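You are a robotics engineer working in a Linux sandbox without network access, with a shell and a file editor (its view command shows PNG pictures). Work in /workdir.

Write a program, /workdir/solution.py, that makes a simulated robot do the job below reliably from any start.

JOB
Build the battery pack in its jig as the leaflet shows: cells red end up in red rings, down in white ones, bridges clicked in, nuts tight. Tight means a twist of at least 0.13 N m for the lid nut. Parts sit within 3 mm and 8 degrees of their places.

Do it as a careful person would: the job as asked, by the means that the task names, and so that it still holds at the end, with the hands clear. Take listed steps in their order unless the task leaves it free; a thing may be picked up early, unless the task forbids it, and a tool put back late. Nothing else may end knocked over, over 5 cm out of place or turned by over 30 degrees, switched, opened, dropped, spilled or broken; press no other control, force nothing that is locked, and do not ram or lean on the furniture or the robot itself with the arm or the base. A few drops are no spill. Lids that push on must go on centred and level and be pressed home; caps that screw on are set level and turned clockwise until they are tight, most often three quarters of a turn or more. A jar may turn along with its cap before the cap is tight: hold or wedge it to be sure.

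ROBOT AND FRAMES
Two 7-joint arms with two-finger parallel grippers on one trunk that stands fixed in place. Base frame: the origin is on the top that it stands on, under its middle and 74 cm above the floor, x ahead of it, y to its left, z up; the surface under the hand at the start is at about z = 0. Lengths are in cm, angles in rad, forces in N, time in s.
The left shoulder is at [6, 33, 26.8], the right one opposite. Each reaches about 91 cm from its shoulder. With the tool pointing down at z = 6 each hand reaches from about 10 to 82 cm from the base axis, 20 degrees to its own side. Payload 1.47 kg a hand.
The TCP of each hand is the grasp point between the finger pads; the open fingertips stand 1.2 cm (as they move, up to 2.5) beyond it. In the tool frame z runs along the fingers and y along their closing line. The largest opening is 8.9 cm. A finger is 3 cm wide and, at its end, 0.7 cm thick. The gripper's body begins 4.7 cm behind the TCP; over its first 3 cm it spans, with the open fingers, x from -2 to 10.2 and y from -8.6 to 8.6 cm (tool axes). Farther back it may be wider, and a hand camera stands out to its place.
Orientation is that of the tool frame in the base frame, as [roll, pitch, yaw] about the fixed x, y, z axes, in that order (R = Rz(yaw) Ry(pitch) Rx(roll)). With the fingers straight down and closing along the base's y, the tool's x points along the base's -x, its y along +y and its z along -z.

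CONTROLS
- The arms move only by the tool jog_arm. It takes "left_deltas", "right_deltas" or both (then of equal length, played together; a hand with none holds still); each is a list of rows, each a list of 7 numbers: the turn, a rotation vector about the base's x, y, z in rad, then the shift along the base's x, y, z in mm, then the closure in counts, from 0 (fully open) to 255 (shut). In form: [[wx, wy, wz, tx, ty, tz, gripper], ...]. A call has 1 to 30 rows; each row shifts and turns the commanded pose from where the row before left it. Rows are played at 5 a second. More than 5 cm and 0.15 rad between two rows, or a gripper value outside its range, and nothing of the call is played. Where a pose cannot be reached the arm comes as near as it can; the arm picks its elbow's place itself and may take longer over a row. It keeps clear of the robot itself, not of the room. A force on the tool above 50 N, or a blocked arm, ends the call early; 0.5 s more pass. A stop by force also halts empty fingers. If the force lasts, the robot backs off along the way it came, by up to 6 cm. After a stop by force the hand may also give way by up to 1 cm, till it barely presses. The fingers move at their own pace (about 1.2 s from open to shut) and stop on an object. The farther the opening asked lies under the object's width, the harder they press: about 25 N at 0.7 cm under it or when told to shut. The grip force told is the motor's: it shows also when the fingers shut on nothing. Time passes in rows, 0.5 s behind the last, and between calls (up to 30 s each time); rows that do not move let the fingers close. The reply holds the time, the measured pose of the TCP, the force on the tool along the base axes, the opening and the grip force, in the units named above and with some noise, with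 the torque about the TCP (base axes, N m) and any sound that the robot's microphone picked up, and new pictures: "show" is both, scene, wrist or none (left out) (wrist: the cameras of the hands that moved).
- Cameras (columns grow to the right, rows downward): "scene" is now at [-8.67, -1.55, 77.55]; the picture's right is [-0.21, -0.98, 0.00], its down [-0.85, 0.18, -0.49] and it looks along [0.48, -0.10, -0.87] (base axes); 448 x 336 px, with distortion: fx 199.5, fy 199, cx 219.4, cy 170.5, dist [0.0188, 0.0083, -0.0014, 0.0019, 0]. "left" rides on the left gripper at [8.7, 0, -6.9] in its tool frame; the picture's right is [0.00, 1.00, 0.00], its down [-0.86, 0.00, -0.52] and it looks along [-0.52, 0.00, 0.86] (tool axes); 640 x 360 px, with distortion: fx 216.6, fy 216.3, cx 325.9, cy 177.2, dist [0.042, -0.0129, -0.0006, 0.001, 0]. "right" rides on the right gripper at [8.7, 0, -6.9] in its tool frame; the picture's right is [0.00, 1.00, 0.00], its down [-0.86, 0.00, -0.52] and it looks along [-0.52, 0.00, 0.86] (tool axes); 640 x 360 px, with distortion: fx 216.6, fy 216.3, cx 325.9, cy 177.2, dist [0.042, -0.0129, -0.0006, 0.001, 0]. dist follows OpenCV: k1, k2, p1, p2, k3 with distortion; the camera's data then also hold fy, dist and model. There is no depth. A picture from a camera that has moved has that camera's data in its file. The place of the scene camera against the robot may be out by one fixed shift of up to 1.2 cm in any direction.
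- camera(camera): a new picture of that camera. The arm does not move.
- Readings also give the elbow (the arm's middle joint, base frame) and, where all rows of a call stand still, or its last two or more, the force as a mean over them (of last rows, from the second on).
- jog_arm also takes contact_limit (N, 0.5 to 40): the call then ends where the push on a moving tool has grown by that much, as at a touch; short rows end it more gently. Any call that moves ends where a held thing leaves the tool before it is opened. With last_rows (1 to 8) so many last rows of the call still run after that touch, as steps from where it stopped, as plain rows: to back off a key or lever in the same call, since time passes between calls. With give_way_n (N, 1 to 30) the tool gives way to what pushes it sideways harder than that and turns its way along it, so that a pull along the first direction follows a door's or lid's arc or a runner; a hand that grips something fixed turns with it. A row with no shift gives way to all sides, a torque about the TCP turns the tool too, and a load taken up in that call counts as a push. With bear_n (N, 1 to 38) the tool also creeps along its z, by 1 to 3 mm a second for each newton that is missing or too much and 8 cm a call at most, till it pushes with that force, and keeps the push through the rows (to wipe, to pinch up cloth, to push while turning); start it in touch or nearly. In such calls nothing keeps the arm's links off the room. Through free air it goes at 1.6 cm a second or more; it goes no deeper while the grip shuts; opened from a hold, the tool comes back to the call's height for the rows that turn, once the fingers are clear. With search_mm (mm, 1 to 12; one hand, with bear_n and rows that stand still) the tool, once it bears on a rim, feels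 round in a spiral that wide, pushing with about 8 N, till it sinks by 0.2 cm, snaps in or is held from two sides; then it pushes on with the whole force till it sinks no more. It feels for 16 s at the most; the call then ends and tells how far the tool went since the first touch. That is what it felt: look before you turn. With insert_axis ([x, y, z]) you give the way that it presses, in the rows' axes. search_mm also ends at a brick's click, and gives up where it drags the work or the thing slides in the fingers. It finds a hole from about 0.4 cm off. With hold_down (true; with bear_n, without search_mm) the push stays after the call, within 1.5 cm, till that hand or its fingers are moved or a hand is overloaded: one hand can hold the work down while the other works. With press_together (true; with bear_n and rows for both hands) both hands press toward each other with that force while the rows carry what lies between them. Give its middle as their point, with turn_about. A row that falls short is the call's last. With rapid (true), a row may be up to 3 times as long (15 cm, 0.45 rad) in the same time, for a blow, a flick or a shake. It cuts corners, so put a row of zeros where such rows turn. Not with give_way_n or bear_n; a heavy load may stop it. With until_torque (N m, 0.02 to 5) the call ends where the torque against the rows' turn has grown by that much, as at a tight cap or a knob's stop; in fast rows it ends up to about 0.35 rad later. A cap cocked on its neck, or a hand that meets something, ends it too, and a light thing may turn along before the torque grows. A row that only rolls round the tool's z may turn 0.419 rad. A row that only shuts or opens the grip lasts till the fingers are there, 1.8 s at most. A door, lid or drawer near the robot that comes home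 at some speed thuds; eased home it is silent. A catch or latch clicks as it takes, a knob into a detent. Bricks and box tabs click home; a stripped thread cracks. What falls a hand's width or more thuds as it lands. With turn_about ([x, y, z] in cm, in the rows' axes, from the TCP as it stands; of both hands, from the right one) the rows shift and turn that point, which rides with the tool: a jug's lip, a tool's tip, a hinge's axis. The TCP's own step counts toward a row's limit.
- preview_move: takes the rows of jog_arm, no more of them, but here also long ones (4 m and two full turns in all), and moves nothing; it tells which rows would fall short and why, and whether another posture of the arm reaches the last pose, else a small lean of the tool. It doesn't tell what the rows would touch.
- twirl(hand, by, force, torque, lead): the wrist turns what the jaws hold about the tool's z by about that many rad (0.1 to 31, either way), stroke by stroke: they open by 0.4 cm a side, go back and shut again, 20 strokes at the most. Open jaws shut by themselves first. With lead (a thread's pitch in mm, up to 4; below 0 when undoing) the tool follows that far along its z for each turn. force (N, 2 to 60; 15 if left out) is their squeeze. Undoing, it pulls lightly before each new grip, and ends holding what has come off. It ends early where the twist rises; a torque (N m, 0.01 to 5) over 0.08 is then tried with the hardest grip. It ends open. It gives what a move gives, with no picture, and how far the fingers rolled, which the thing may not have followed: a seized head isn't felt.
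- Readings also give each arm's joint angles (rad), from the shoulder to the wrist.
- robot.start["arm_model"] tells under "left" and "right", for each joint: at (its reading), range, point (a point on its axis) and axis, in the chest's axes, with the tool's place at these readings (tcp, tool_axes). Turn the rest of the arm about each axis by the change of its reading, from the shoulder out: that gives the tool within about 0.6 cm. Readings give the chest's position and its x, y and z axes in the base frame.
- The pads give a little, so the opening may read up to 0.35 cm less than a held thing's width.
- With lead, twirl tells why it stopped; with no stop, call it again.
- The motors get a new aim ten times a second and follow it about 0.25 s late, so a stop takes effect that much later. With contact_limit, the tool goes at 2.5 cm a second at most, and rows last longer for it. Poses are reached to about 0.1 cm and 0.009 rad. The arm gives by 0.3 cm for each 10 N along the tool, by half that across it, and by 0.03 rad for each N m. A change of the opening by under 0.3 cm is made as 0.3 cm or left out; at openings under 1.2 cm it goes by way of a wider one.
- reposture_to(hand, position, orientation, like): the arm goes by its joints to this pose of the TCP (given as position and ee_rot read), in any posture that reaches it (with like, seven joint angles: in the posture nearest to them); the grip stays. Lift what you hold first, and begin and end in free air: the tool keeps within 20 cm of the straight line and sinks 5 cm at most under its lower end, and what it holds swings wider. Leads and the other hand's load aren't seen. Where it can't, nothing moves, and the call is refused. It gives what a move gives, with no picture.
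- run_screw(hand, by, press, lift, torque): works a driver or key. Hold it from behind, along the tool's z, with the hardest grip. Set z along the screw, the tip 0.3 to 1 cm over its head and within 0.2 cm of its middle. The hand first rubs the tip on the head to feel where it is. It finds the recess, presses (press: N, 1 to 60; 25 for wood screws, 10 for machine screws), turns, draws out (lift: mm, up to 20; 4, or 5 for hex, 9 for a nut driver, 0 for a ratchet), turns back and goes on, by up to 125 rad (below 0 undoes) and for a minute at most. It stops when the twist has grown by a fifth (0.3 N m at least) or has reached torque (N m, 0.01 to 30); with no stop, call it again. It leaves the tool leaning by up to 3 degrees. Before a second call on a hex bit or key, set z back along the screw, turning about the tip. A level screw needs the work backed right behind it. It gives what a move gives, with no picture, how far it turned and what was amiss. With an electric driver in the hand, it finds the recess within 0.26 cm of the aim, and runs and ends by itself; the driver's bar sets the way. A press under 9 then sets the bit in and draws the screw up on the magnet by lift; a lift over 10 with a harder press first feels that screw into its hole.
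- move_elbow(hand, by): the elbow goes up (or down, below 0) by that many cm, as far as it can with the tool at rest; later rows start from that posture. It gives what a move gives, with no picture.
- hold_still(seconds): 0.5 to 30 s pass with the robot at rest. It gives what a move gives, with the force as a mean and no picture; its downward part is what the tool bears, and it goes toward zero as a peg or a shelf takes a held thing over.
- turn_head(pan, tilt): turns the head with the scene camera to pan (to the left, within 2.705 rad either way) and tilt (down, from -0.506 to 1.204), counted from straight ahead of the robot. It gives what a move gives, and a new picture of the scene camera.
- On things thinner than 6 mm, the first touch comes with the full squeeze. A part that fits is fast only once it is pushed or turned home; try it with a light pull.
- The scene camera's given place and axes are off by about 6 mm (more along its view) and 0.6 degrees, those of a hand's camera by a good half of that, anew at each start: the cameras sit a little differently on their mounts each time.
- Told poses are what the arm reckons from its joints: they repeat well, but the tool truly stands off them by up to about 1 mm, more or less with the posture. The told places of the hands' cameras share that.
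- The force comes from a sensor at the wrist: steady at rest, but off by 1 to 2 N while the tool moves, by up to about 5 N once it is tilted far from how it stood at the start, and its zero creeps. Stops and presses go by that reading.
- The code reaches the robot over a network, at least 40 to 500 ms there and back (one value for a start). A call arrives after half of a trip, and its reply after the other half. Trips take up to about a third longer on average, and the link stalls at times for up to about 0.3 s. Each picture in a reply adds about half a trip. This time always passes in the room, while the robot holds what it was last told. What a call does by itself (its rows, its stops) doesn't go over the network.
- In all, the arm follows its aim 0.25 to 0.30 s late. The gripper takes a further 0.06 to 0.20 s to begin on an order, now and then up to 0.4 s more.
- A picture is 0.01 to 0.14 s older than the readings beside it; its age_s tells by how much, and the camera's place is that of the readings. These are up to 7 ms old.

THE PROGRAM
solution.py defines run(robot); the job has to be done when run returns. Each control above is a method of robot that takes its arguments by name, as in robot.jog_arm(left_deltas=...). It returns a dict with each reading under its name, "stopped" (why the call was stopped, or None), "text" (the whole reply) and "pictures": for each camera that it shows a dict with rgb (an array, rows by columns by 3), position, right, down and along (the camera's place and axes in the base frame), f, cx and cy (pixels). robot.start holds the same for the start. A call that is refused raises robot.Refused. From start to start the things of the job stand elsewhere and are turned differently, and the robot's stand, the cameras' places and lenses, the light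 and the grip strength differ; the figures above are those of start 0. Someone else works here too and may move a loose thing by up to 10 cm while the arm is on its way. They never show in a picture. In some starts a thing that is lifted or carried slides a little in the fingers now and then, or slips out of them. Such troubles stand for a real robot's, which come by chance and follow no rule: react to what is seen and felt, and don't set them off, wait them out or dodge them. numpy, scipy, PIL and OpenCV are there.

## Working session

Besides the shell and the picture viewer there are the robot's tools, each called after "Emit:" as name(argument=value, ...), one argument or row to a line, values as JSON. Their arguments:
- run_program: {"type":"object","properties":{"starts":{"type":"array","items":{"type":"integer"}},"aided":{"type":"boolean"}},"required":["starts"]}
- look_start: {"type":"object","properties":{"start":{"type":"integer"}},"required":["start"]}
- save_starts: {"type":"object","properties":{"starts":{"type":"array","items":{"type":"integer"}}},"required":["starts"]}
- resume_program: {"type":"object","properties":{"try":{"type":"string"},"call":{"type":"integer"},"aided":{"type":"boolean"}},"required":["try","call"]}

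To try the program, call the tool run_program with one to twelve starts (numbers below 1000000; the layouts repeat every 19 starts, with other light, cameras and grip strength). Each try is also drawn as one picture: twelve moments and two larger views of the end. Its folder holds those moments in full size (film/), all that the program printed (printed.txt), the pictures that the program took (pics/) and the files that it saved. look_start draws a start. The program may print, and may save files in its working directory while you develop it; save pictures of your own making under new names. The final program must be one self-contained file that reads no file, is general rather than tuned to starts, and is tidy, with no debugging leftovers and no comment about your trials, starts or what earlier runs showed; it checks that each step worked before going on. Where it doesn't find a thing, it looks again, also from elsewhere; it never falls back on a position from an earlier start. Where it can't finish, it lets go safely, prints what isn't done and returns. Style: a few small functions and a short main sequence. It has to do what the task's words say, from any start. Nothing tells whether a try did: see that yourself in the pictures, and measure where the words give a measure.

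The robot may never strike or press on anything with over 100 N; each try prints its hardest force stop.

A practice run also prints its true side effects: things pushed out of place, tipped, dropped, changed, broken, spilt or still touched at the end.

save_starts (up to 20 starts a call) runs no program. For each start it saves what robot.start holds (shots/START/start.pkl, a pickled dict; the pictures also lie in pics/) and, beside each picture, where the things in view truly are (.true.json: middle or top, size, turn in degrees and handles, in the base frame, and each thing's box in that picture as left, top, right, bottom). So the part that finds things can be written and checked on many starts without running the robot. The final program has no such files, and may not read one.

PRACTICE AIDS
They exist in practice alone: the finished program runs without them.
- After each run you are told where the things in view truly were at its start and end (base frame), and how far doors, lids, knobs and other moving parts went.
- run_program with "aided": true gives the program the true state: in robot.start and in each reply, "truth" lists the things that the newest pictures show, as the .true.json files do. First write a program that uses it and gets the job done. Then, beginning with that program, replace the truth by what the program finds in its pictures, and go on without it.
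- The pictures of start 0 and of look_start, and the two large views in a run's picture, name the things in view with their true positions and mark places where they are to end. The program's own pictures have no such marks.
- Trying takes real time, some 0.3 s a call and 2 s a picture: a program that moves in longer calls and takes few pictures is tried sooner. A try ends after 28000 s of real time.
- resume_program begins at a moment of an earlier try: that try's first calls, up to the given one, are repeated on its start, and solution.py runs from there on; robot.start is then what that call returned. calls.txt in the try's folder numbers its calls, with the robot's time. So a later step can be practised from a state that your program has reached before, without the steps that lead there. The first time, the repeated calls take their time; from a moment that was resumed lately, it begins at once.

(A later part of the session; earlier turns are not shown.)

```bash
cd /workdir; cat src/30_vision.py src/60_finding.py
```

```text
# ---------------------------------------------------------------- seeing

def tone(rgb):
    """Two hue figures and the brightness of colours that are told relative to the jig's grey."""
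    return np.log(np.asarray(rgb, "f4") + 0.06) @ np.array([[1, 0, 1 / 3], [-1, -1, 1 / 3], [0, 1, 1 / 3]], "f4")


TONES = {name: tone(rgb) for name, rgb in COLOURS.items()}
SCATTER = np.vstack([np.zeros(9), np.random.default_rng(0).normal(size=(39, 9))])


def likeness(tones, ideal):
    """How well tones match ideal ones, from 0 to 1, allowing for shade and for paler or deeper hues."""
    red, blue, light = np.moveaxis(ideal.astype("f4") + 1e-4, -1, 0)
    depth = np.hypot(red, blue)
    redder, bluer, lighter = tones[..., 0] - red, tones[..., 1] - blue, tones[..., 2] - light
    along = (redder * red + bluer * blue) / depth / np.maximum(0.05 + 0.28 * depth, 0.12)
    across = (redder * blue - bluer * red) / depth / (0.12 + 0.08 * depth)
    return np.exp(-0.5 * (along ** 2 + across ** 2 + (lighter / (0.3 + 0.15 * (light < -0.6))) ** 2))


def paint(shape, frame, solids, faces):
    """The tones that faces of a posed shape should have: darker the less they look up, nan if unknown."""
    shade = 0.55 * (1 - np.clip(shape.FACES @ frame[2, :3], 0, 1))[faces] * (solids >= 0)
    return np.array([TONES[colour] for colour in shape.colours])[solids] - np.outer(shade, Z)


class View:
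    """A picture with its camera's pose and the bodies that may hide things in it."""

    def __init__(self, picture, mount=np.eye(4), grey=None):
        axes = np.column_stack([picture[name] for name in ("right", "down", "along")])
        self.told = pose(rot(rotvec(axes)), picture["position"])
        self.camera = self.told @ mount
        self.focal = np.array([picture["f"], picture.get("fy", picture["f"])])
        self.centre = np.array([picture["cx"], picture["cy"]])
        self.lens = np.array(picture.get("dist", np.zeros(5)), float)
        self.rgb = cv2.GaussianBlur(np.asarray(picture["rgb"], "f4"), (0, 0), 0.6)
        self.size = np.array(self.rgb.shape[1::-1])
        self.grey = np.full(3, 138.0) if grey is None else grey
        self.hand = []
        self.scene = []

    def pixels(self, points):
        """Pixels of points that are given in the camera's frame."""
        x, y = (np.clip(points[..., axis] / np.maximum(points[..., 2], 1e-3), -2, 2) for axis in (0, 1))
        k1, k2, p1, p2, k3 = self.lens
        square = np.minimum(x * x + y * y, 3.5)
        swell = 1 + square * (k1 + square * (k2 + square * k3)) + 2 * (p2 * x + p1 * y)
        return np.stack([x * swell + square * p2, y * swell + square * p1], -1) * self.focal + self.centre

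    def project(self, points):
        return self.pixels(apply(inv(self.camera), points))

    def rays(self, pixels):
        """Directions in the base frame in which pixels look."""
        points = np.c_[(pixels - self.centre) / self.focal, np.ones(len(pixels))]
        for _ in range(5):
            points[:, :2] += (pixels - self.pixels(points)) / self.focal
        return unit(points) @ self.camera[:3, :3].T

    def shows(self, pixels, margin=3):
        return ((pixels > margin) & (pixels < self.size - 1 - margin)).all(-1)

    def colour_at(self, pixels):
        grid = np.asarray(pixels, "f4").reshape(-1, pixels.shape[-2], 2)
        found = cv2.remap(self.rgb, grid, None, cv2.INTER_LINEAR, borderMode=cv2.BORDER_REPLICATE)
        return found.reshape(*pixels.shape[:-1], 3) / self.grey.astype("f4")

    def depth(self, rays, bodies):
        """How far each ray runs before it meets one of the bodies."""
        nearest = np.full(len(rays), np.inf)
        for shape, frame in bodies:
            sight = apply(frame, shape.middle) - self.camera[:3, 3]
            near = sight @ sight - (rays @ sight) ** 2 < shape.radius ** 2
            if near.any():
                eye = apply(inv(frame), self.camera[:3, 3])
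                nearest[near] = np.minimum(nearest[near], shape.cast(eye, rays[near] @ frame[:3, :3])[0])
        return nearest

    def balance(self, points):
        """Takes the plate's grey from those of the points that show it."""
        pixels = self.project(points)
        colours = self.colour_at(pixels)[self.shows(pixels)] * self.grey
        tones = tone(colours / 138)
        plain = (norm(tones[:, :2]) < 0.25) & (tones[:, 2] > -0.55)
        if plain.sum() > 40:
            self.grey = np.median(colours[plain], 0)

    def unexplained(self, colour):
        """Two layers: how well each pixel matches the colour, and whether it is free of known bodies."""
        free = np.ones(self.rgb.shape[:2], "u1")
        for index, (shape, frame) in enumerate(self.hand + self.scene):
            for name, dims, (ring, _) in zip(shape.colours, shape.dims, shape.outlines):
                points = apply(inv(self.camera) @ frame, np.vstack([ring + Z * level for level in dims[5:]]))
                if (index < len(self.hand) or name == colour) and points[:, 2].min() > 0.5:
                    cv2.fillConvexPoly(free, cv2.convexHull(self.pixels(points).round().astype("i4")), 0)
        free = cv2.erode(free, np.ones((3, 3), "u1"))
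        tones = tone(self.rgb / self.grey)
        shades = (0, 0.6) if colour in ("teal", "red", "orange") else (0,)
        match = np.max([likeness(tones, TONES[colour] - shade * Z) for shade in shades], 0)
        match *= match > np.maximum(likeness(tones, TONES["mat"]), likeness(tones, TONES["plate"] - 0.1 * Z))
        return np.dstack([match * free, free]).astype("f4")

    def sees(self, points, slack=0.25):
        """Which points lie in the picture with nothing known in front of them."""
        sight = points - self.camera[:3, 3]
        free = self.depth(unit(sight), self.hand + self.scene) > norm(sight) - slack
        return free & self.shows(self.project(points))


def visible_edges(shape, view, frame):
    """Edge points of a posed shape that show in a view, their normals there and the tones to each side."""
    eye = apply(inv(frame), view.camera[:3, 3])
    points, tangents, owner = shape.rims(eye)
    sight, distance = unit(points - eye), norm(points - eye)
    across = unit(np.cross(sight, tangents)) / view.focal[0]
    rays = np.vstack([sight + across * step for step in (-2.2, -0.7, 0.7, 2.2)])
    depths, solids, faces = (found.reshape(4, -1) for found in shape.cast(eye, rays))
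    colour, capped = shape.colours[solids], faces >= 16
    crease = (capped[1] != capped[2]) & (capped[0] == capped[1]) & (capped[2] == capped[3])
    crease &= (colour[0] == colour[1]) & (colour[2] == colour[3]) & (colour[1] != "unknown")
    keep = ((colour[1] != colour[2]) | crease) & (solids[1:3] == owner).any(0)
    keep &= ((solids == owner) | (depths > distance - 0.35))[1:3].all(0)
    points, tangents, across = points[keep], tangents[keep], across[keep] * distance[keep, None]
    pixels = view.project(apply(frame, points))
    along = unit(view.project(apply(frame, points + 0.01 * tangents)) - pixels)
    normals = along[:, ::-1] * [1, -1]
    normals *= np.sign(((view.project(apply(frame, points + across)) - pixels) * normals).sum(1))[:, None]
    free = view.sees(apply(frame, np.vstack([points - 2 * across, points + 2 * across]))).reshape(2, -1).all(0)
    before, after = (paint(shape, frame, solids[side], faces[side])[keep][free] for side in (1, 2))
    return points[free], pixels[free], normals[free], before, after


def match_edges(shape, view, frame, reach):
    """Visible edge points, their normals in the picture, and how far along these edges show, with what merit."""
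    points, pixels, normals, before, after = visible_edges(shape, view, frame)
    if not len(points):
        return points, normals, np.zeros((0, 3)), np.zeros((0, 3))
    steps = np.arange(-2 * reach - 4, 2 * reach + 5) / 2
    line, along = pixels[:, None] + steps[:, None] * normals[:, None], normals[:, None, ::-1] * [1, -1]
    profile = sum(view.colour_at(line + side * along) for side in (-1, 0, 1)) / 3
    tones, roots = tone(profile), np.sqrt(profile)
    slope, sharp = norm(roots[:, 5:-3] - roots[:, 3:-5]), norm(profile[:, 5:-3] - profile[:, 3:-5])
    merit = slope / (slope + 0.08) * np.pad((slope[:, 1:-1] >= slope[:, :-2]) & (slope[:, 1:-1] > slope[:, 2:]),
                                            ((0, 0), (1, 1)))
    shadow = np.concatenate([(tones[:, 2 * reach] - before)[:, 2], (tones[:, -1 - 2 * reach] - after)[:, 2]])
    shadow = np.clip(np.median([0, *shadow[np.isfinite(shadow)]]), -0.6, 0.1) * Z
    for ideal, own, other in ((before, tones[:, :-8], tones[:, 8:]), (after, tones[:, 8:], tones[:, :-8])):
        here, there = (likeness(side - shadow, ideal[:, None]) for side in (own, other))
        merit *= np.nan_to_num((0.1 + 0.9 * np.sqrt(here)) * np.clip(1 + 2 * (here - there), 0.1, 1), nan=1.0)
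    best = np.argsort(-merit[:, 1:-1], axis=1)[:, :3] + 1
    left, middle, right = (np.take_along_axis(sharp, best + step, 1) for step in (-1, 0, 1))
    fine = np.clip(0.5 * (left - right) / np.minimum(left - 2 * middle + right, -1e-6), -1, 1)
    return points, normals, steps[best + 4] + fine / 2, np.take_along_axis(merit, best, 1)


def consensus(slopes, offsets, merits, numbers, reach):
    """The change of the numbers that brings the most edge points onto edges, and the share of them that it does.

    The numbers count in their spreads. Several first guesses are refined side by side.
    """
    guesses = SCATTER[:len(SCATTER) if reach > 2 else 1, :len(numbers)]
    changes = guesses / np.hypot(1, norm(slopes.T) / np.sqrt(len(slopes)) * 2.5 / reach)
    for scale in np.linspace(max(1, reach / 4), max(0.4, reach / 8), 6):
        weights = merits / (1 + ((offsets - (changes @ slopes.T)[..., None]) / scale) ** 2) ** 2
        stiffness = (slopes.T * weights.sum(2)[:, None]) @ slopes + np.eye(len(numbers))
        changes = np.linalg.solve(stiffness, (dot(weights, offsets) @ slopes - numbers)[..., None])[..., 0]
    hits = (np.minimum(merits / 0.3, 1) * np.exp(-0.5 * (offsets - (changes @ slopes.T)[..., None]) ** 2)).max(2)
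    best = np.argmax(hits.sum(1) - dot(numbers + changes, numbers + changes))
    return changes[best], float(hits[best].mean())


def adjust(shape, views, place, spread, reaches):
    """Fits numbers to the pictures. place(numbers) gives the shape's pose and each view's camera."""
    def positions(numbers):
        frame, cameras = place(numbers @ steps)
        return np.concatenate([dot(view.pixels(apply(inv(camera) @ frame, points)), normals)
                               for view, camera, (points, normals, _, _) in zip(views, cameras, matches)])

    steps = np.diag(spread)[np.flatnonzero(spread)]
    numbers, support = np.zeros(len(steps)), 0.0
    for reach in reaches:
        frame, cameras = place(numbers @ steps)
        for view, camera in zip(views, cameras):
            view.camera = camera
        matches = [match_edges(shape, view, frame, reach) for view in views]
        offsets, merits = (np.vstack(column) for column in list(zip(*matches))[2:])
        if len(merits) < 8:
            return numbers @ steps, 0.0
        here = positions(numbers)
        slopes = np.array([positions(numbers + step) - here for step in np.eye(len(steps)) / 100]).T * 100
        change, support = consensus(slopes, offsets, merits, numbers, reach)
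        numbers += change
    return numbers @ steps, support


def fit(shape, views, frame, spread, reaches=(6, 3, 2), axes=np.eye(3)):
    """The pose near frame that the pictures show, and the share of its edges that they bear out.

    The spread tells how freely it may shift along and turn about each of the axes.
    """
    def place(numbers):
        step = np.r_[axes @ numbers[:3], axes @ numbers[3:]]
        return nudged(frame, step, apply(frame, shape.middle)), [view.camera for view in views]

    numbers, support = adjust(shape, views, place, spread, reaches)
    return place(numbers)[0], support


def colouring(shape, views, frame):
    """How well the pictures show each of the shape's main colours at a pose, from 0 to 1."""
    matches, colours = [np.zeros(0)], [[]]
    for view in views:
        corners = view.project(apply(frame, list(itertools.product(*zip(shape.low, shape.high)))))
        low, high = np.maximum(corners.min(0), 2), np.minimum(corners.max(0), view.size - 3)
        if (high - low).min() < 2:
            continue
        step = max(1.0, np.sqrt(np.prod(high - low) / 1500))
        pixels = np.mgrid[low[0]:high[0]:step, low[1]:high[1]:step].reshape(2, -1).T
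        rays = view.rays(pixels)
        distance, solids, faces = shape.cast(apply(inv(frame), view.camera[:3, 3]), rays @ frame[:3, :3])
        match = likeness(tone(view.colour_at(pixels)), paint(shape, frame, solids, faces))
        seen = (view.depth(rays, view.hand + view.scene) > distance - 0.25) & np.isfinite(match)
        matches.append(np.minimum(match[seen] / 0.3, 1))
        colours.append(shape.colours[solids[seen]])
    matches, colours = np.concatenate(matches), np.concatenate(colours)
    shares = [matches[colours == colour].mean() for colour in set(colours) if np.mean(colours == colour) > 0.06]
    return float(np.prod(shares) ** (1 / len(shares))) if len(matches) > 20 else 0.0


# ---------------------------------------------------------------- finding things

GRAIN = 0.25                     # of the maps in which colours are sought
SURE = 0.3                       # the least merit of a fit that counts


def stencil(solids, yaw):
    """A filter that answers to the outline of some solids from above, at a turn."""
    dims = np.array([solid[1:6] for solid in solids])
    reach = int((norm(abs(dims[:, :2]) + dims[:, 2:4]).max() + 1) / GRAIN)
    spots = np.mgrid[-reach:reach + 1, -reach:reach + 1].transpose(1, 2, 0) * GRAIN @ rot(Z * yaw)[:2, :2]
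    beyond = np.min([beyond_outline(spots[..., 0] - x, spots[..., 1] - y, *size) for x, y, *size in dims], 0)
    inside, round_it = beyond < 0, (beyond > 0.3) & (beyond < 1)
    return (inside / inside.sum() - 0.7 * round_it / round_it.sum()).astype("f4")


def guesses(bench, views, kind, count, middle, reach):
    """Rough poses at which the views show a kind's colours, for each way it can lie."""
    spots = np.mgrid[-reach[0]:reach[0]:GRAIN, -reach[1]:reach[1]:GRAIN, 0:1][..., 0].transpose(1, 2, 0)
    spots += middle
    ground = bench.ground(spots)
    spots[..., 2] = cv2.dilate(np.where(ground < 2, ground, 0), np.ones([int(1.3 * kind.shape.high[0] / GRAIN)] * 2))
    layers = {colour: [view.unexplained(colour) for view in views] for colour in kind.keys}

    @functools.cache
    def heat(colour, height):
        total = sum(cv2.remap(layer, view.project(spots + Z * height).astype("f4"), None, cv2.INTER_LINEAR)
                    for view, layer in zip(views, layers[colour]))
        return total[..., 0] / (total[..., 1] + 0.3) * (ground < 2)

    found = []
    for rest in kind.rests:
        keys = [[solid for solid in kind.shape.placed(rest) if solid[0] == colour] for colour in kind.keys]
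        heats = [heat(colour, round(max(high - 0.2, low) if high - low < 2.5 else (low + high) / 2, 1))
                 for (colour, *_, low, high), *_ in keys]
        half_x, half_y = keys[0][0][3:5]
        yaws = np.arange(12 if abs(half_x - half_y) > 0.1 else 1) * np.pi / 12
        scores = np.array([np.mean([cv2.filter2D(layer, -1, stencil(key, yaw)) for key, layer in zip(keys, heats)], 0)
                           for yaw in yaws])
        for _ in range(count):
            turn, row, column = np.unravel_index(scores.argmax(), scores.shape)
            found.append((scores.max(), shift(spots[row, column]) @ spin(yaws[turn]) @ rest))
            scores[:, norm(spots - spots[row, column]) < 0.5 + max(half_x, half_y) * 0.6] = 0
    return [frame for score, frame in found if score > 0.15]


def find_pack(bench, view):
    """Finds the lower holder by its rings, which are all bright in red light. Tells whether it did."""
    holder = lower_holder(["unknown"] * 6)
    spots = np.mgrid[-4:4.1:0.2, -3:3.1:0.2].transpose(1, 2, 0)
    radii = norm(spots[:, :, None] - POCKETS).min(2)
    pattern = (np.exp(-((radii - 1.12) / 0.25) ** 2) + 0.4 * (radii < 0.45)).astype("f4")
    spots = np.mgrid[-30:30:0.2, -20:20:0.2, RING_TOP:2][..., 0].transpose(1, 2, 0)
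    matches = []
    for yaw in np.arange(-0.6, 0.61, 0.1):
        frame = bench.pack @ spin(yaw)
        scores = cv2.matchTemplate(view.colour_at(view.project(apply(frame, spots)))[..., 0], pattern,
                                   cv2.TM_CCOEFF_NORMED)
        row, column = np.unravel_index(scores.argmax(), scores.shape)
        matches.append((scores.max(), frame @ shift(spots[row + 20, column + 15] * [1, 1, 0])))
    score, frame = max(matches, key=lambda match: match[0])
    if score > 0.3:
        bench.jig = bench.pack = fit(holder, [view], frame, (0.3, 0.3, 0, 0, 0, 0.1), (3, 2))[0]
    return score > 0.3


def ring_colours(views, pack):
    """The colour of each pocket's ring."""
    rings = apply(pack, [circle(24) * 1.12 + [x, y, RING_TOP] for x, y in POCKETS])
    redness = np.median([tone(view.colour_at(view.project(rings)))[..., 0] for view in views], (0, 2))
    return ["red" if value > 0.27 else "white" for value in redness]


def calibrate(bench, arm, views):
    """Finds how the camera sits on the hand, and the pack's exact pose, from views all round. Tells if it did."""
    def place(numbers):
        mount = arm.mount @ pose(rot(numbers[3:6]), numbers[:3])
        return bench.pack @ shift([*numbers[6:8], 0]) @ spin(numbers[8]), [view.told @ mount for view in views]

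    for view in views:
        view.scene = []
    for solids, reaches in (((), (10, 5)), (bench.stack.solids, (3, 2, 2))):
        shape = Shape(PLATE_TOP, *solids, ground="mat")
        numbers, support = adjust(shape, views, place, [0.4] * 3 + [0.006] * 3 + [0.5, 0.5, 0.03], reaches)
        bench.jig = bench.pack = place(numbers)[0]
        arm.mount = arm.mount @ pose(rot(numbers[3:6]), numbers[:3])
    return support > 0.5


def best_views(views, shape, frame, count=3):
    """The few views that show most of a posed shape, from as near as can be."""
    points = apply(frame, shape.skin(1.0))
    worth = [view.sees(points, 0).mean() / norm(view.camera[:3, 3] - frame[:3, 3]) for view in views]
    return [views[index] for index in np.argsort(worth)[::-1][:count] if worth[index] > 0.005]


def settled(bench, kind, frame):
    """The pose in which a part comes to rest if it is laid level where it is, the nearest way up."""
    turn, middle = frame[:3, :3], apply(frame, kind.shape.middle)
    ups = [rest[2, :3] for rest in kind.rests] + [unit(turn[2] * [1, 1, 0])] * (kind is CELLS)
    up = turn @ max(ups, key=lambda up: up @ turn[2])
    turn = rot(unit(np.cross(up, Z)) * angle(up, Z)) @ turn
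    points = kind.shape.skin(0.2) - kind.shape.middle
    points = points[points @ turn[2] < max(0, (points @ turn[2]).min() + 0.9)]
    for step in (0.1, 0.03, 0.01):
        tips = Rotation.from_rotvec(np.vstack([0 * Z, circle(12) * step])).as_matrix()
        for _ in range(8):
            offsets = points @ (tips @ turn).swapaxes(1, 2)
            heights = (bench.ground(offsets + middle) - offsets[..., 2]).max(1) + 0.02 * step * (np.arange(13) > 0)
            turn, middle[2] = tips[heights.argmin()] @ turn, heights.min()
            if not heights.argmin():
                break
    return pose(turn, middle - turn @ kind.shape.middle)


def examine(bench, views, kind, frame, reach):
    """Fits a part within reach pixels of a pose, at rest on the table if it may be. Gives a merit and its pose."""
    views, support = best_views(views, kind.shape, frame), 0.0
    for reaches in ((reach, reach // 2 + 1), (2, 2)) * bool(views):
        frame, support = fit(kind.shape, views, settled(bench, kind, frame), (0.6, 0.6, 0, 0, 0, 0.25), reaches)
    merit = support * colouring(kind.shape, views, frame)
    if not 0.08 < merit < 0.65:
        return merit, frame
    free, support = fit(kind.shape, views, frame, (0.4, 0.4, 0.4, 0.25, 0.25, 0.2), (reach, reach // 2 + 1, 3, 2))
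    free_merit = support * colouring(kind.shape, views, free)
    return (merit, frame) if merit > free_merit - 0.15 else (free_merit, free)


def adopt(bench, views, kind, starts):
    """Adds to the bench the missing parts of a kind that the views show near the given poses."""
    for view in views:
        view.scene = bench.bodies()
    fitted = [examine(bench, views, kind, frame, 6) for frame in starts]
    for merit, frame in sorted(fitted, key=lambda result: -result[0]):
        core = apply(frame, kind.shape.middles[:1])
        apart = all(shape.distance(apply(inv(other), core)) > 0.1 for shape, other in bench.bodies()[1:])
        if bench.missing(kind) and merit > SURE and apart:
            bench.parts.append(Part(kind, frame))


def spot(bench, views):
    """Adds to the bench all the missing parts that the views show."""
    if bench.missing(CELLS):
        adopt(bench, views, CELLS, [bench.jig @ shift([*cup, 0]) @ rest for cup in CUPS for rest in CELLS.rests[:2]])
    for kind in KINDS:
        if bench.missing(kind):
            for view in views:
                view.scene = bench.bodies()
            count = bench.missing(kind) + (kind is NUTS)
            adopt(bench, views, kind, guesses(bench, views, kind, count, apply(bench.jig, (0, -9, 0)), (28, 50)))


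def search(bench, kinds, first=()):
    """Looks at the given places and then all over the table, until no part of these kinds is missing."""
    places = [(-20, -14, np.pi), (-26, 3, 0), (0, -20, np.pi), (0, 7, 0), (26, 3, 0), (20, -14, np.pi), (-42, -6, 0)]
    tour = [(place, 30, yaw) for place in first for yaw in (0, np.pi)]
    views = []
    for target, distance, yaw in tour + [(apply(bench.jig, (x, y, 0)), 30, yaw) for x, y, yaw in places]:
        if any(map(bench.missing, kinds)):
            try:
                views.append(look(bench, bench.arms, target, distance, yaw))
            except Trouble:
                continue
            spot(bench, views[-3:])


def survey(bench):
    """Finds the pack, calibrates both hand cameras on it and finds the parts. Gives the rings' colours."""
    for step in ((0, 0, 0), (-14, 0, 0), (14, 0, 0), (0, 10, 0)):
        view = look(bench, bench.arms[1:], apply(bench.jig, step), 40, 0)
        if find_pack(bench, view):
            break
    else:
        raise Trouble("the lower holder was not found")
    bench.stack, views = lower_holder(ring_colours([view], bench.pack)), []
    for arm in bench.arms[::-1]:
        side = arm.outward
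        for distance in (27, 33):
            own = [look(bench, [arm], apply(bench.jig, (side * x, y, 0)), distance, side * yaw)
                   for x, y, yaw in ((-8, 0, 0), (-2, -7, np.pi / 2), (-8, -2, np.pi))]
            if calibrate(bench, arm, own):
                break
        views += own
    colours = ring_colours(views, bench.pack)
    bench.stack = lower_holder(colours)
    spot(bench, views)
    search(bench, KINDS)
    return colours
```

```bash
cd /workdir; cat src/40_arms.py src/50_bench.py src/70_planning.py
```

```text
# ---------------------------------------------------------------- the arms

OPEN = 8.89
CRUISE = 13.5                    # what passes above this height clears all that stands on the table
MARGIN = 2.0                     # that the robot keeps between its arms
EYE, GAZE = np.array([8.7, 0, -6.9]), np.array([-0.24, 0, 0.97])    # the hand camera and its freest direction
MAST = np.array([[0, 0, 2, 5.5], [4, 0, 8, 4.5], *np.linspace([0, 0, 12, 2.5], [-16, 0, 75, 2.5], 12)])


class Trouble(Exception):
    """A step did not work."""


def gaps(balls, others):
    """The narrowest gap between two sets of balls, each ball as x, y, z and radius."""
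    apart = norm(balls[..., :, None, :3] - others[..., None, :, :3])
    return (apart - balls[..., :, None, 3] - others[..., None, :, 3]).min((-1, -2))


class Chain:
    """An arm's kinematics, for many postures at once."""

    def __init__(self, model, chest):
        self.at, (self.lows, self.highs) = np.array(model["at"]), np.array(model["range"]).T
        self.points = points = apply(chest, model["point"])
        self.axes = axes = unit(np.array(model["axis"]) @ chest[:3, :3].T)
        self.tool = chest @ pose(rot(rotvec(np.array(model["tool_axes"]).T)), model["tcp"])
        back = axes[4] * np.sign(axes[4] @ (points[3] - points[4]))
        hand = [((0, 0, -14), 5.5), ((0, -3, -7), 4), ((0, 3, -7), 4), ((8.8, 0, -7.5), 2.8), ((0, 0, 0), 2.5)]
        balls = [*((0, points[0] * [1, 1, share], 5.5) for share in (0.1, 0.35, 0.6)),
                 *((0, points[0] + side * axes[1], 5.3) for side in (-5.5, 0, 5.5)),
                 *((2, points[1] + share * (points[2] - points[1]), 6) for share in (0.4, 0.7, 1)),
                 *((3, points[3] + side * axes[3], 5.5) for side in (-4, 4)),
                 *((4, points[4] + length * back, 5.5) for length in (32, 24, 16, 8)),
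                 (4, points[4], 6), (6, apply(self.tool, -22 * Z), 5),
                 *((6, apply(self.tool, centre), radius) for centre, radius in hand)]
        self.carriers, self.centres, self.radii = (np.array(column) for column in zip(*balls))

    def links(self, joints):
        """How each link has moved from the model's posture."""
        turns = ((joints - self.at)[..., None] * self.axes).reshape(-1, 3)
        links = np.tile(np.eye(4), (len(joints), 7, 1, 1))
        links[..., :3, :3] = Rotation.from_rotvec(turns).as_matrix().reshape(-1, 7, 3, 3)
        links[..., :3, 3] = self.points - (links[..., :3, :3] @ self.points[..., None])[..., 0]
        for index in range(1, 7):
            links[:, index] = links[:, index - 1] @ links[:, index]
        return links

    def tools(self, joints):
        return self.links(joints)[:, 6] @ self.tool

    def balls(self, joints):
        """Balls that fill the arm, from its foot to its fingers."""
        links = self.links(joints)[:, self.carriers]
        centres = (links[..., :3, :3] @ self.centres[..., None])[..., 0] + links[..., :3, 3]
        return np.dstack([centres, np.tile(self.radii, (len(joints), 1))])

    def solve(self, goals, joints, rounds, easing=0.0):
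        """Postures near the given ones that reach the goals, and which of them do."""
        for index in range(rounds):
            links = self.links(joints)
            tools, axes = links[:, 6] @ self.tool, (links[..., :3, :3] @ self.axes[..., None])[..., 0]
            points = (links[..., :3, :3] @ self.points[..., None])[..., 0] + links[..., :3, 3]
            miss = np.c_[(goals - tools)[:, :3, 3] / 50, rotvec(goals[:, :3, :3] @ tools[:, :3, :3].swapaxes(1, 2))]
            slopes = np.dstack([np.cross(axes, tools[:, None, :3, 3] - points) / 50, axes])
            ease = -easing * (index < rounds - 3) * joints * [0, 0, 1, 0, 0.4, 0, 0]
            wanted = miss[..., None] - slopes.swapaxes(1, 2) @ ease[..., None]
            step = ease + (slopes @ np.linalg.solve(slopes.swapaxes(1, 2) @ slopes + 1e-4 * np.eye(6), wanted))[..., 0]
            joints = joints + step / np.maximum(abs(step).max(1, keepdims=True) / 0.4, 1)
        return joints, norm(miss) < 0.01

    def postures(self, goals):
        """Postures with the elbow up that reach the goals, and which of them do."""
        wrists = goals[:, :3, 3] - 25 * goals[:, :3, 2] - self.points[0]
        joints = np.tile([0, -0.1, 0, 2.2, 0, 1.0, 0], (len(goals), 1))
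        joints[:, 0] = np.arctan2(wrists[:, 1], wrists[:, 0]) * self.axes[0, 2]
        left = self.tools(joints)[:, :3, :3].swapaxes(1, 2) @ goals[:, :3, :3]
        turn = np.arctan2(left[:, 1, 0] - left[:, 0, 1], left[:, 0, 0] + left[:, 1, 1])
        joints[:, 6] = turn * np.sign(self.axes[6] @ self.tool[:3, 2])
        joints, reached = self.solve(goals, joints, 16, easing=0.7)
        joints[:, 6] = (joints[:, 6] + np.pi) % (2 * np.pi) - np.pi
        return joints, reached

    def strain(self, joints, others):
        """How awkward each posture is: inf where a joint is at its end or the arm would meet something."""
        balls = self.balls(joints)
        play = np.minimum(joints - self.lows, self.highs - joints)
        room = np.minimum.reduce([gaps(balls[:, 15:], balls[:, :8]), gaps(balls[:, 6:], others),
                                  (balls[:, 6:18, 2] - balls[:, 6:18, 3]).min(1) - 8])
        strain = 3 * np.exp(-play / 0.12).sum(1) + 3 * np.exp(-np.maximum(room, 0) / 1.5)
        elbow, wrist = balls[:, 9:11, :3].mean(1) - self.points[0], balls[:, 15, :3] - self.points[0]
        strain += ((elbow * unit(np.cross(Z, wrist))).sum(1) / 14) ** 2 + 0.2 * joints[:, 4] ** 2
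        strain += 2 * np.maximum(0, -0.6 - joints[:, 1]) ** 2 + 3 * np.maximum(0, 0.7 - joints[:, 3])
        return np.where((play.min(1) > 0.07) & (room > 0), strain, np.inf)


class Arm:
    """One arm with its hand and camera. Both arms share the dict of the latest readings."""

    def __init__(self, robot, side, readings):
        self.robot, self.side, self.readings = robot, side, readings
        chest = pose(np.array(readings["chest axes"]).T, readings["chest position"])
        self.chain = Chain(readings["arm_model"][side], chest)
        self.outward = np.sign(self.chain.points[0, 1])
        self.mount, self.grey = np.eye(4), None
        self.closure = 0
        self.other = None
        self.load = None         # the held part, with its pose in the tool frame
        self.source = None       # the pose from which that part was taken
        self.shunned = []        # tool poses at which something went wrong
        self.parked = False
        self.heard = ""

    def read(self, name):
        return np.array(self.readings[f"{self.side}_{name}"])

    @property
    def tool(self):
        return pose(Rotation.from_euler("xyz", self.read("ee_rot")).as_matrix(), self.read("position"))

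    @property
    def joints(self):
        return self.read("joint angles")[None]

    @property
    def width(self):
        return float(self.read("gripper_width"))

    @property
    def hand(self):
        return gripper(round(self.width, 1))

    @property
    def held(self):
        """The pose of the part in the hand."""
        return self.tool @ self.load.frame

    @property
    def rest(self):
        """A posture out of the other arm's way."""
        swing = (1.0 if self.outward > 0 else -0.25) * self.chain.axes[0, 2]
        return np.array([[swing, -0.3, 0, 1.85, 0, 1.6, np.clip(self.joints[0, 6], -2, 2)]])

    def hull(self):
        """Points on the hand and its load, in the tool frame."""
        load = [apply(self.load.frame, self.load.kind.shape.corners)] if self.load else []
        return np.vstack([gripper(OPEN).corners, gripper(1.0).corners, *load])

    def call(self, control, **arguments):
        try:
            reply = getattr(self.robot, control)(**arguments)
        except self.robot.Refused as refusal:
            raise Trouble(f"{control} was refused: {refusal}") from refusal
        self.readings.update({"pictures": {}, **reply})
        self.heard += "".join(line for line in reply["text"].splitlines() if line.startswith("heard"))
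        self.parked = False
        return reply

    def play(self, steps, show="none", **options):
        """Plays steps of turn and shift. Tells why they were stopped, if they were."""
        rows = [[*map(float, step * np.repeat([1, 10], 3)), self.closure] for step in steps]
        while rows:
            deltas, rows = {f"{self.side}_deltas": rows[:30]}, rows[30:]
            stopped = self.call("jog_arm", **deltas, show="none" if rows else show, **options)["stopped"]
            if stopped:
                return stopped
        return None

    def glide(self, *frames, pace=4.0, **options):
        """Moves the tool through poses in straight lines, by at most pace cm a row."""
        steps = []
        for last, frame in zip((self.tool, *frames), frames):
            step = np.r_[rotvec(frame[:3, :3] @ last[:3, :3].T), (frame - last)[:3, 3]]
            count = int(max(norm(step[:3]) / 0.145, norm(step[3:]) / pace)) + 1
            steps += [step / count] * count
        return self.play(steps + [np.zeros(6)], **options)

    def aim_width(self, width):
        """Sets the opening that the next rows ask for; 0 shuts the fingers."""
        self.closure = int(np.clip(round(253.3 * (1 - width / OPEN)), 0, 255)) if width else 255

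    def set_width(self, width, **options):
        self.aim_width(width)
        return self.play([np.zeros(6)] * 2, **options)

    def reposture(self, frame, joints):
        turn = Rotation.from_matrix(frame[:3, :3]).as_euler("xyz")
        return self.call("reposture_to", hand=self.side, position=frame[:3, 3].tolist(), orientation=turn.tolist(),
                         like=joints.tolist())["stopped"]


# ---------------------------------------------------------------- the bench, and moving and looking over it

class Bench:
    """The arms and what is known of the table: the jig, the pack with what is built into it, and what lies loose."""

    def __init__(self, robot):
        readings = dict(robot.start)
        self.arms = left, right = [Arm(robot, side, readings) for side in ("left", "right")]
        left.other, right.other = right, left
        self.jig = self.pack = shift((28, 0, PLATE)) @ spin(-np.pi / 2)     # where to look first
        self.stack = None
        self.built, self.parts = [], []

    def ground(self, points):
        """Height of the table under points, with room kept round the leaflet, the bag and the walls."""
        along, ahead, _ = np.moveaxis(apply(inv(self.jig), points), -1, 0)
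        height = np.where((abs(along) < 30) & (abs(ahead) < 12), PLATE, 0.0)
        for _, x, y, half_x, half_y, _, _, high in STANDS:
            height = np.where((abs(along - x) < half_x) & (abs(ahead - y) < half_y), PLATE + high, height)
        height = np.where((abs(along) < 33) & (ahead > 16.5), np.minimum((ahead - 14.5) * 1.4, 28), height)
        height = np.where((along > 38) & (abs(ahead - 4) < 14), 13, height)
        return np.where((along > 63) | (ahead > 38), 40, height)

    def surroundings(self, arm, others=None):
        """Balls that an arm has to keep off: the mast, the wall to the right and the other arm, as in a posture."""
        balls = arm.other.chain.balls(arm.other.joints if others is None else others)[0]
        return np.vstack([MAST, [*apply(self.jig, (1059, 0, 30)), 1000], balls + [0, 0, 0, MARGIN]])

    def bodies(self, without=None):
        fixed = [(JIG, self.jig), (self.stack, self.pack)] if self.stack else []
        return fixed + [(part.kind.shape, part.frame) for part in self.parts if part is not without]

    def obstacles(self, without=None):
        return np.vstack([apply(frame, shape.skin(0.3)) for shape, frame in self.bodies(without)])

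    def loose(self, kind):
        return [part for part in self.parts if part.kind is kind]

    def missing(self, kind):
        return kind.count - self.built.count(kind) - len(self.loose(kind))


def check(stopped):
    if stopped:
        raise Trouble(stopped)


def aloft(bench, arm, frame, extra=0.0):
    """The pose raised until the hand and its load clear everything on the table."""
    points = apply(frame, arm.hull())
    return raised(frame, max((np.maximum(bench.ground(points) + 3, CRUISE) + extra - points[:, 2]).max(), 0))


def route(bench, arm, goal):
    """Poses up, across and over the goal, the posture there, and whether the arm follows them with ease."""
    start, end = aloft(bench, arm, arm.tool), aloft(bench, arm, goal)
    first = arm.chain.solve(start[None], arm.joints, 10, easing=0.5)[0][0]
    (last,), (reached,) = arm.chain.postures(end[None])
    if not reached:
        raise Trouble("a pose is out of reach")
    between = arm.chain.tools(np.linspace(first, last, int(abs(last - first).max() / 0.28) + 2))[1:-1]
    frames = [start, *(aloft(bench, arm, frame) for frame in between), end]
    postures = [arm.joints]
    for frame in (*frames, goal):
        postures.append(arm.chain.solve(frame[None], postures[-1], 4)[0])
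    others = bench.surroundings(arm)
    strains = arm.chain.strain(np.vstack(postures[2:]), others)
    best = arm.chain.strain(arm.chain.postures(goal[None])[0], others)[0]
    return frames, last, np.isfinite(strains).all() and strains[-1] < best + 2


def travel(bench, arm, goal, **options):
    """Takes the tool up, over everything and down to the goal."""
    arm.shunned.append(goal)
    frames, posture, easy = route(bench, arm, goal)
    if not easy:
        check(arm.glide(aloft(bench, arm, frames[0], 5)))
        check(arm.reposture(aloft(bench, arm, frames[-1], 5), posture))
        frames = frames[-1:]
    check(arm.glide(frames[0], *frames, frames[-1], goal, **options))
    distance, turn = offset(arm.tool, goal)
    if distance > 0.7 or turn > 0.07:
        raise Trouble("the arm fell short of a pose")
    arm.shunned.pop()


def park(bench, arm):
    if not arm.parked:
        rest = arm.rest
        travel(bench, arm, arm.chain.tools(rest)[0])
        if abs(arm.joints - rest)[0, 0] > 0.25:
            check(arm.reposture(arm.tool, rest[0]))
        arm.parked = True


def strains(bench, arm, tools):
    """How awkward it is for the arm to reach each tool pose with the other one parked, and the wrist's angles."""
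    joints, reached = arm.chain.postures(tools)
    costs = arm.chain.strain(joints, bench.surroundings(arm, arm.other.rest))
    for frame in arm.shunned:
        costs += 3 * np.exp(-(((tools - frame)[:, :3] * [1.5, 1.5, 1.5, 0.1]) ** 2).sum((1, 2)))
    return np.where(reached, costs, np.inf), joints[:, 6]


def vantage(bench, arm, target, distance, yaw):
    """The cost of an easy tool pose that views the target from about that distance and side, and the pose."""
    choices = list(itertools.product((0, -0.4, 0.4, -0.8, 0.8, -1.6, 1.6), (0.15, -0.1, 0.4, -0.35, 0.6)))
    frames = []
    for swing, tilt in choices:
        turn = rot(Z * (yaw + swing)) @ DOWN @ rot(Y * tilt)
        frames.append(aloft(bench, arm, pose(turn, target - turn @ (EYE + distance * GAZE))))
    costs = strains(bench, arm, np.array(frames))[0] + abs(np.array(choices) - [0, 0.15]) @ [4, 4]
    return costs.min(), frames[costs.argmin()]


def picture(bench, arm):
    """The view of the arm's camera, from the last reply if that has one."""
    pictures = arm.readings["pictures"]
    if arm.side not in pictures:
        pictures = arm.call("camera", camera=arm.side)["pictures"]
    view = View(pictures[arm.side], arm.mount, arm.grey)
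    view.hand = [(arm.hand, arm.tool)]
    view.scene = bench.bodies()
    view.balance(apply(bench.jig, np.mgrid[-29:30, -11:12, 0:1].reshape(3, -1).T))
    arm.grey = view.grey
    return view


def look(bench, arms, target, distance, yaw):
    """A view of the target by whichever of the arms gets one more easily."""
    (cost, frame), arm = min(((vantage(bench, arm, target, distance, yaw), arm) for arm in arms),
                             key=lambda choice: choice[0][0] + 3 * choice[1].parked)
    if np.isinf(cost):
        raise Trouble("there is no view of a place")
    park(bench, arm.other)
    arm.aim_width(OPEN)
    travel(bench, arm, frame, show="wrist")
    return picture(bench, arm)


# ---------------------------------------------------------------- choosing grasps

WIDE, NARROW = 1.1, 0.5          # by how much the fingers open round a part to take it, and to let it go

Move = collections.namedtuple("Move", "cost arm part turn grasp goal")


def crowding(bench, tool, width, play, obstacles):
    """The cost of how near the hand comes to the table and the obstacles: inf where it would touch."""
    tips = np.mgrid[-1.5:1.6:0.5, -1:2:2, 1:2].reshape(3, -1).T * [1, (width + play) / 2 + 0.7, tip_reach(width)]
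    points = apply(tool, np.vstack([gripper(width).corners, tips]))
    room = (points[:, 2] - bench.ground(points)).min()
    if room > 0.12:
        near = apply(inv(tool), obstacles)
        room = min(room, gripper(round(width + play, 1)).distance(near[(near[:, 2] < 3.5) & (norm(near[:, :2]) < 12)]))
    return 2.5 * np.exp(-room / 0.25) if room > 0.12 else np.inf


def leaning(tools):
    """The cost of each tool pose's lean from straight down."""
    return np.where(tools[:, 2, 2] < -0.25, 4 * (1 + tools[:, 2, 2]), np.inf)


def efforts(bench, arms, tools, width, play, obstacles):
    """For each arm and tool pose, the cost of getting there and the wrist's angle."""
    costs, wrists = np.tile(leaning(tools), (len(arms), 1)), np.zeros((len(arms), len(tools)))
    for index in np.flatnonzero(np.isfinite(costs[0])):
        costs[:, index] += crowding(bench, tools[index], width, play, obstacles)
    free = np.isfinite(costs[0])
    for row, arm in enumerate(arms if free.any() else ()):
        over = np.array([aloft(bench, arm, tool) for tool in tools[free]])
        strain, wrist = (found.reshape(2, -1) for found in strains(bench, arm, np.vstack([tools[free], over])))
        costs[row, free] += strain.mean(0)
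        wrists[row, free] = wrist[0]
    return costs, wrists


def plan(bench, parts, goals, grasps):
    """The easiest move that carries one of the parts to one of the goals by one of the grasps, or None."""
    moves = [Move(np.inf, *[None] * 5)]
    obstacles = {part: bench.obstacles(part) for part in parts}
    for grasp, part in itertools.product(grasps, parts):
        starts, ends = part.frame @ part.kind.turns @ grasp.frame, goals @ grasp.frame
        if grasp.cost + leaning(starts).min() + leaning(ends).min() >= moves[-1].cost - 1:
            continue
        takes, before = efforts(bench, bench.arms, starts, grasp.width, WIDE, obstacles[part])
        if np.isfinite(takes).any():
            puts, after = efforts(bench, bench.arms, ends, grasp.width, NARROW, obstacles[part])
            takes += [[arm.parked] + 0.15 * abs(wrists - arm.joints[0, 6]) for arm, wrists in zip(bench.arms, before)]
            costs = grasp.cost + takes[..., None] + puts[:, None] + 0.2 * abs(before[..., None] - after[:, None])
            side, turn, goal = np.unravel_index(costs.argmin(), costs.shape)
            if costs.min() < moves[-1].cost:
                moves.append(Move(costs.min(), bench.arms[side], part, part.kind.turns[turn], grasp, goals[goal]))
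    return moves[-1] if len(moves) > 1 else None


def berths(bench, kind, rest, without=None):
    """Poses, turned every way, at a few free and flat places where a part can be set down."""
    radius = norm(apply(rest, kind.shape.corners)[:, :2] - apply(rest, kind.shape.middle)[:2]).max()
    spots = apply(bench.jig, np.mgrid[-27:28:3, -18:10:1.5, 0:1].reshape(3, -1).T)
    heights = bench.ground(spots[:, None] + np.vstack([circle(24) * (radius + 0.6), circle(24) * radius / 2]))
    room = cKDTree(bench.obstacles(without)[:, :2]).query(spots[:, :2])[0]
    worth = np.minimum(room, radius + 7) - 0.12 * norm(spots[:, :2] - [30, 0]) - np.maximum(22 - spots[:, 0], 0)
    worth[(np.ptp(heights, axis=1) > 0) | (room < radius + 0.6)] = -np.inf
    found = []
    for _ in range(3):
        best = worth.argmax()
        place = [*spots[best, :2], heights[best, 0]]
        found += [shift(place) @ turn @ shift(apply(rest, kind.shape.middle) * [-1, -1, 0]) @ rest
                  for turn in SPINS[::2] if np.isfinite(worth[best])]
        worth[norm(spots - spots[best]) < 9] = -np.inf
    return np.array(found).reshape(-1, 4, 4)


def meeting(bench, giver, given, taken):
    """The cost and the pose of a part at which two hands can hold it in the air by these two grasps."""
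    across = unit(given[:3, 2] - taken[:3, 2])
    down = unit(np.cross(np.cross(across, given[:3, 2] + taken[:3, 2] - 0.01 * given[:3, 0]), across))
    basis = np.array([np.cross(across, down), across, down]) * [[giver.outward], [-giver.outward], [-1]]
    frames = np.array([pose(rot(Z * yaw) @ rot(Y * roll) @ basis, (ahead, 0, 27))
                       for yaw in (0, -0.4, 0.4) for roll in np.arange(-3, 3, 0.5) for ahead in (34, 44)])
    costs, postures = 0, []
    for arm, grasp in ((giver, given), (giver.other, taken)):
        joints, reached = arm.chain.postures(frames @ grasp)
        costs += np.where(reached, arm.chain.strain(joints, bench.surroundings(arm, arm.other.rest)), np.inf)
        postures.append(arm.chain.balls(joints))
    room = np.minimum(gaps(postures[0][:, :18], postures[1]), gaps(postures[0], postures[1][:, :18]))
    costs[room < MARGIN + 0.5] = np.inf
    return costs.min(), frames[costs.argmin()]


def plan_handover(bench, part, rest):
    """A move that carries a part into the air, and the grasp by which the other hand can set it down so."""
    kind, obstacles, takes, plans = part.kind, bench.obstacles(part), [], []
    for grasp in kind.grasps:
        costs = efforts(bench, bench.arms, part.frame @ kind.turns @ grasp.frame, grasp.width, WIDE, obstacles)[0]
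        takes += [Move(grasp.cost + row.min(), arm, part, kind.turns[row.argmin()], grasp, None)
                  for arm, row in zip(bench.arms, costs) if np.isfinite(row.min())]
    upright = [grasp for grasp in kind.grasps if (rest @ grasp.frame)[2, 2] < -0.99 and grasp.cost < 2.5]
    pairs = itertools.product(takes, upright, kind.turns[::max(1, len(kind.turns) // 8)])
    for take, grasp, turn in sorted(pairs, key=lambda pair: pair[0].cost + pair[1].cost):
        between = inv(take.grasp.frame) @ turn @ grasp.frame
        points = apply(between, gripper(round(grasp.width + WIDE, 1)).skin(0.6))
        room = gripper(round(take.grasp.width + NARROW, 1)).distance(points)
        if room > 0.5 and len(plans) < 10:
            cost, frame = meeting(bench, take.arm, take.grasp.frame, turn @ grasp.frame)
            if np.isfinite(cost):
                plans.append((take._replace(cost=take.cost + grasp.cost + cost + 1 / room, goal=frame),
                              grasp._replace(frame=turn @ grasp.frame)))
    return min(plans, key=lambda choice: choice[0].cost, default=(None, None))
```

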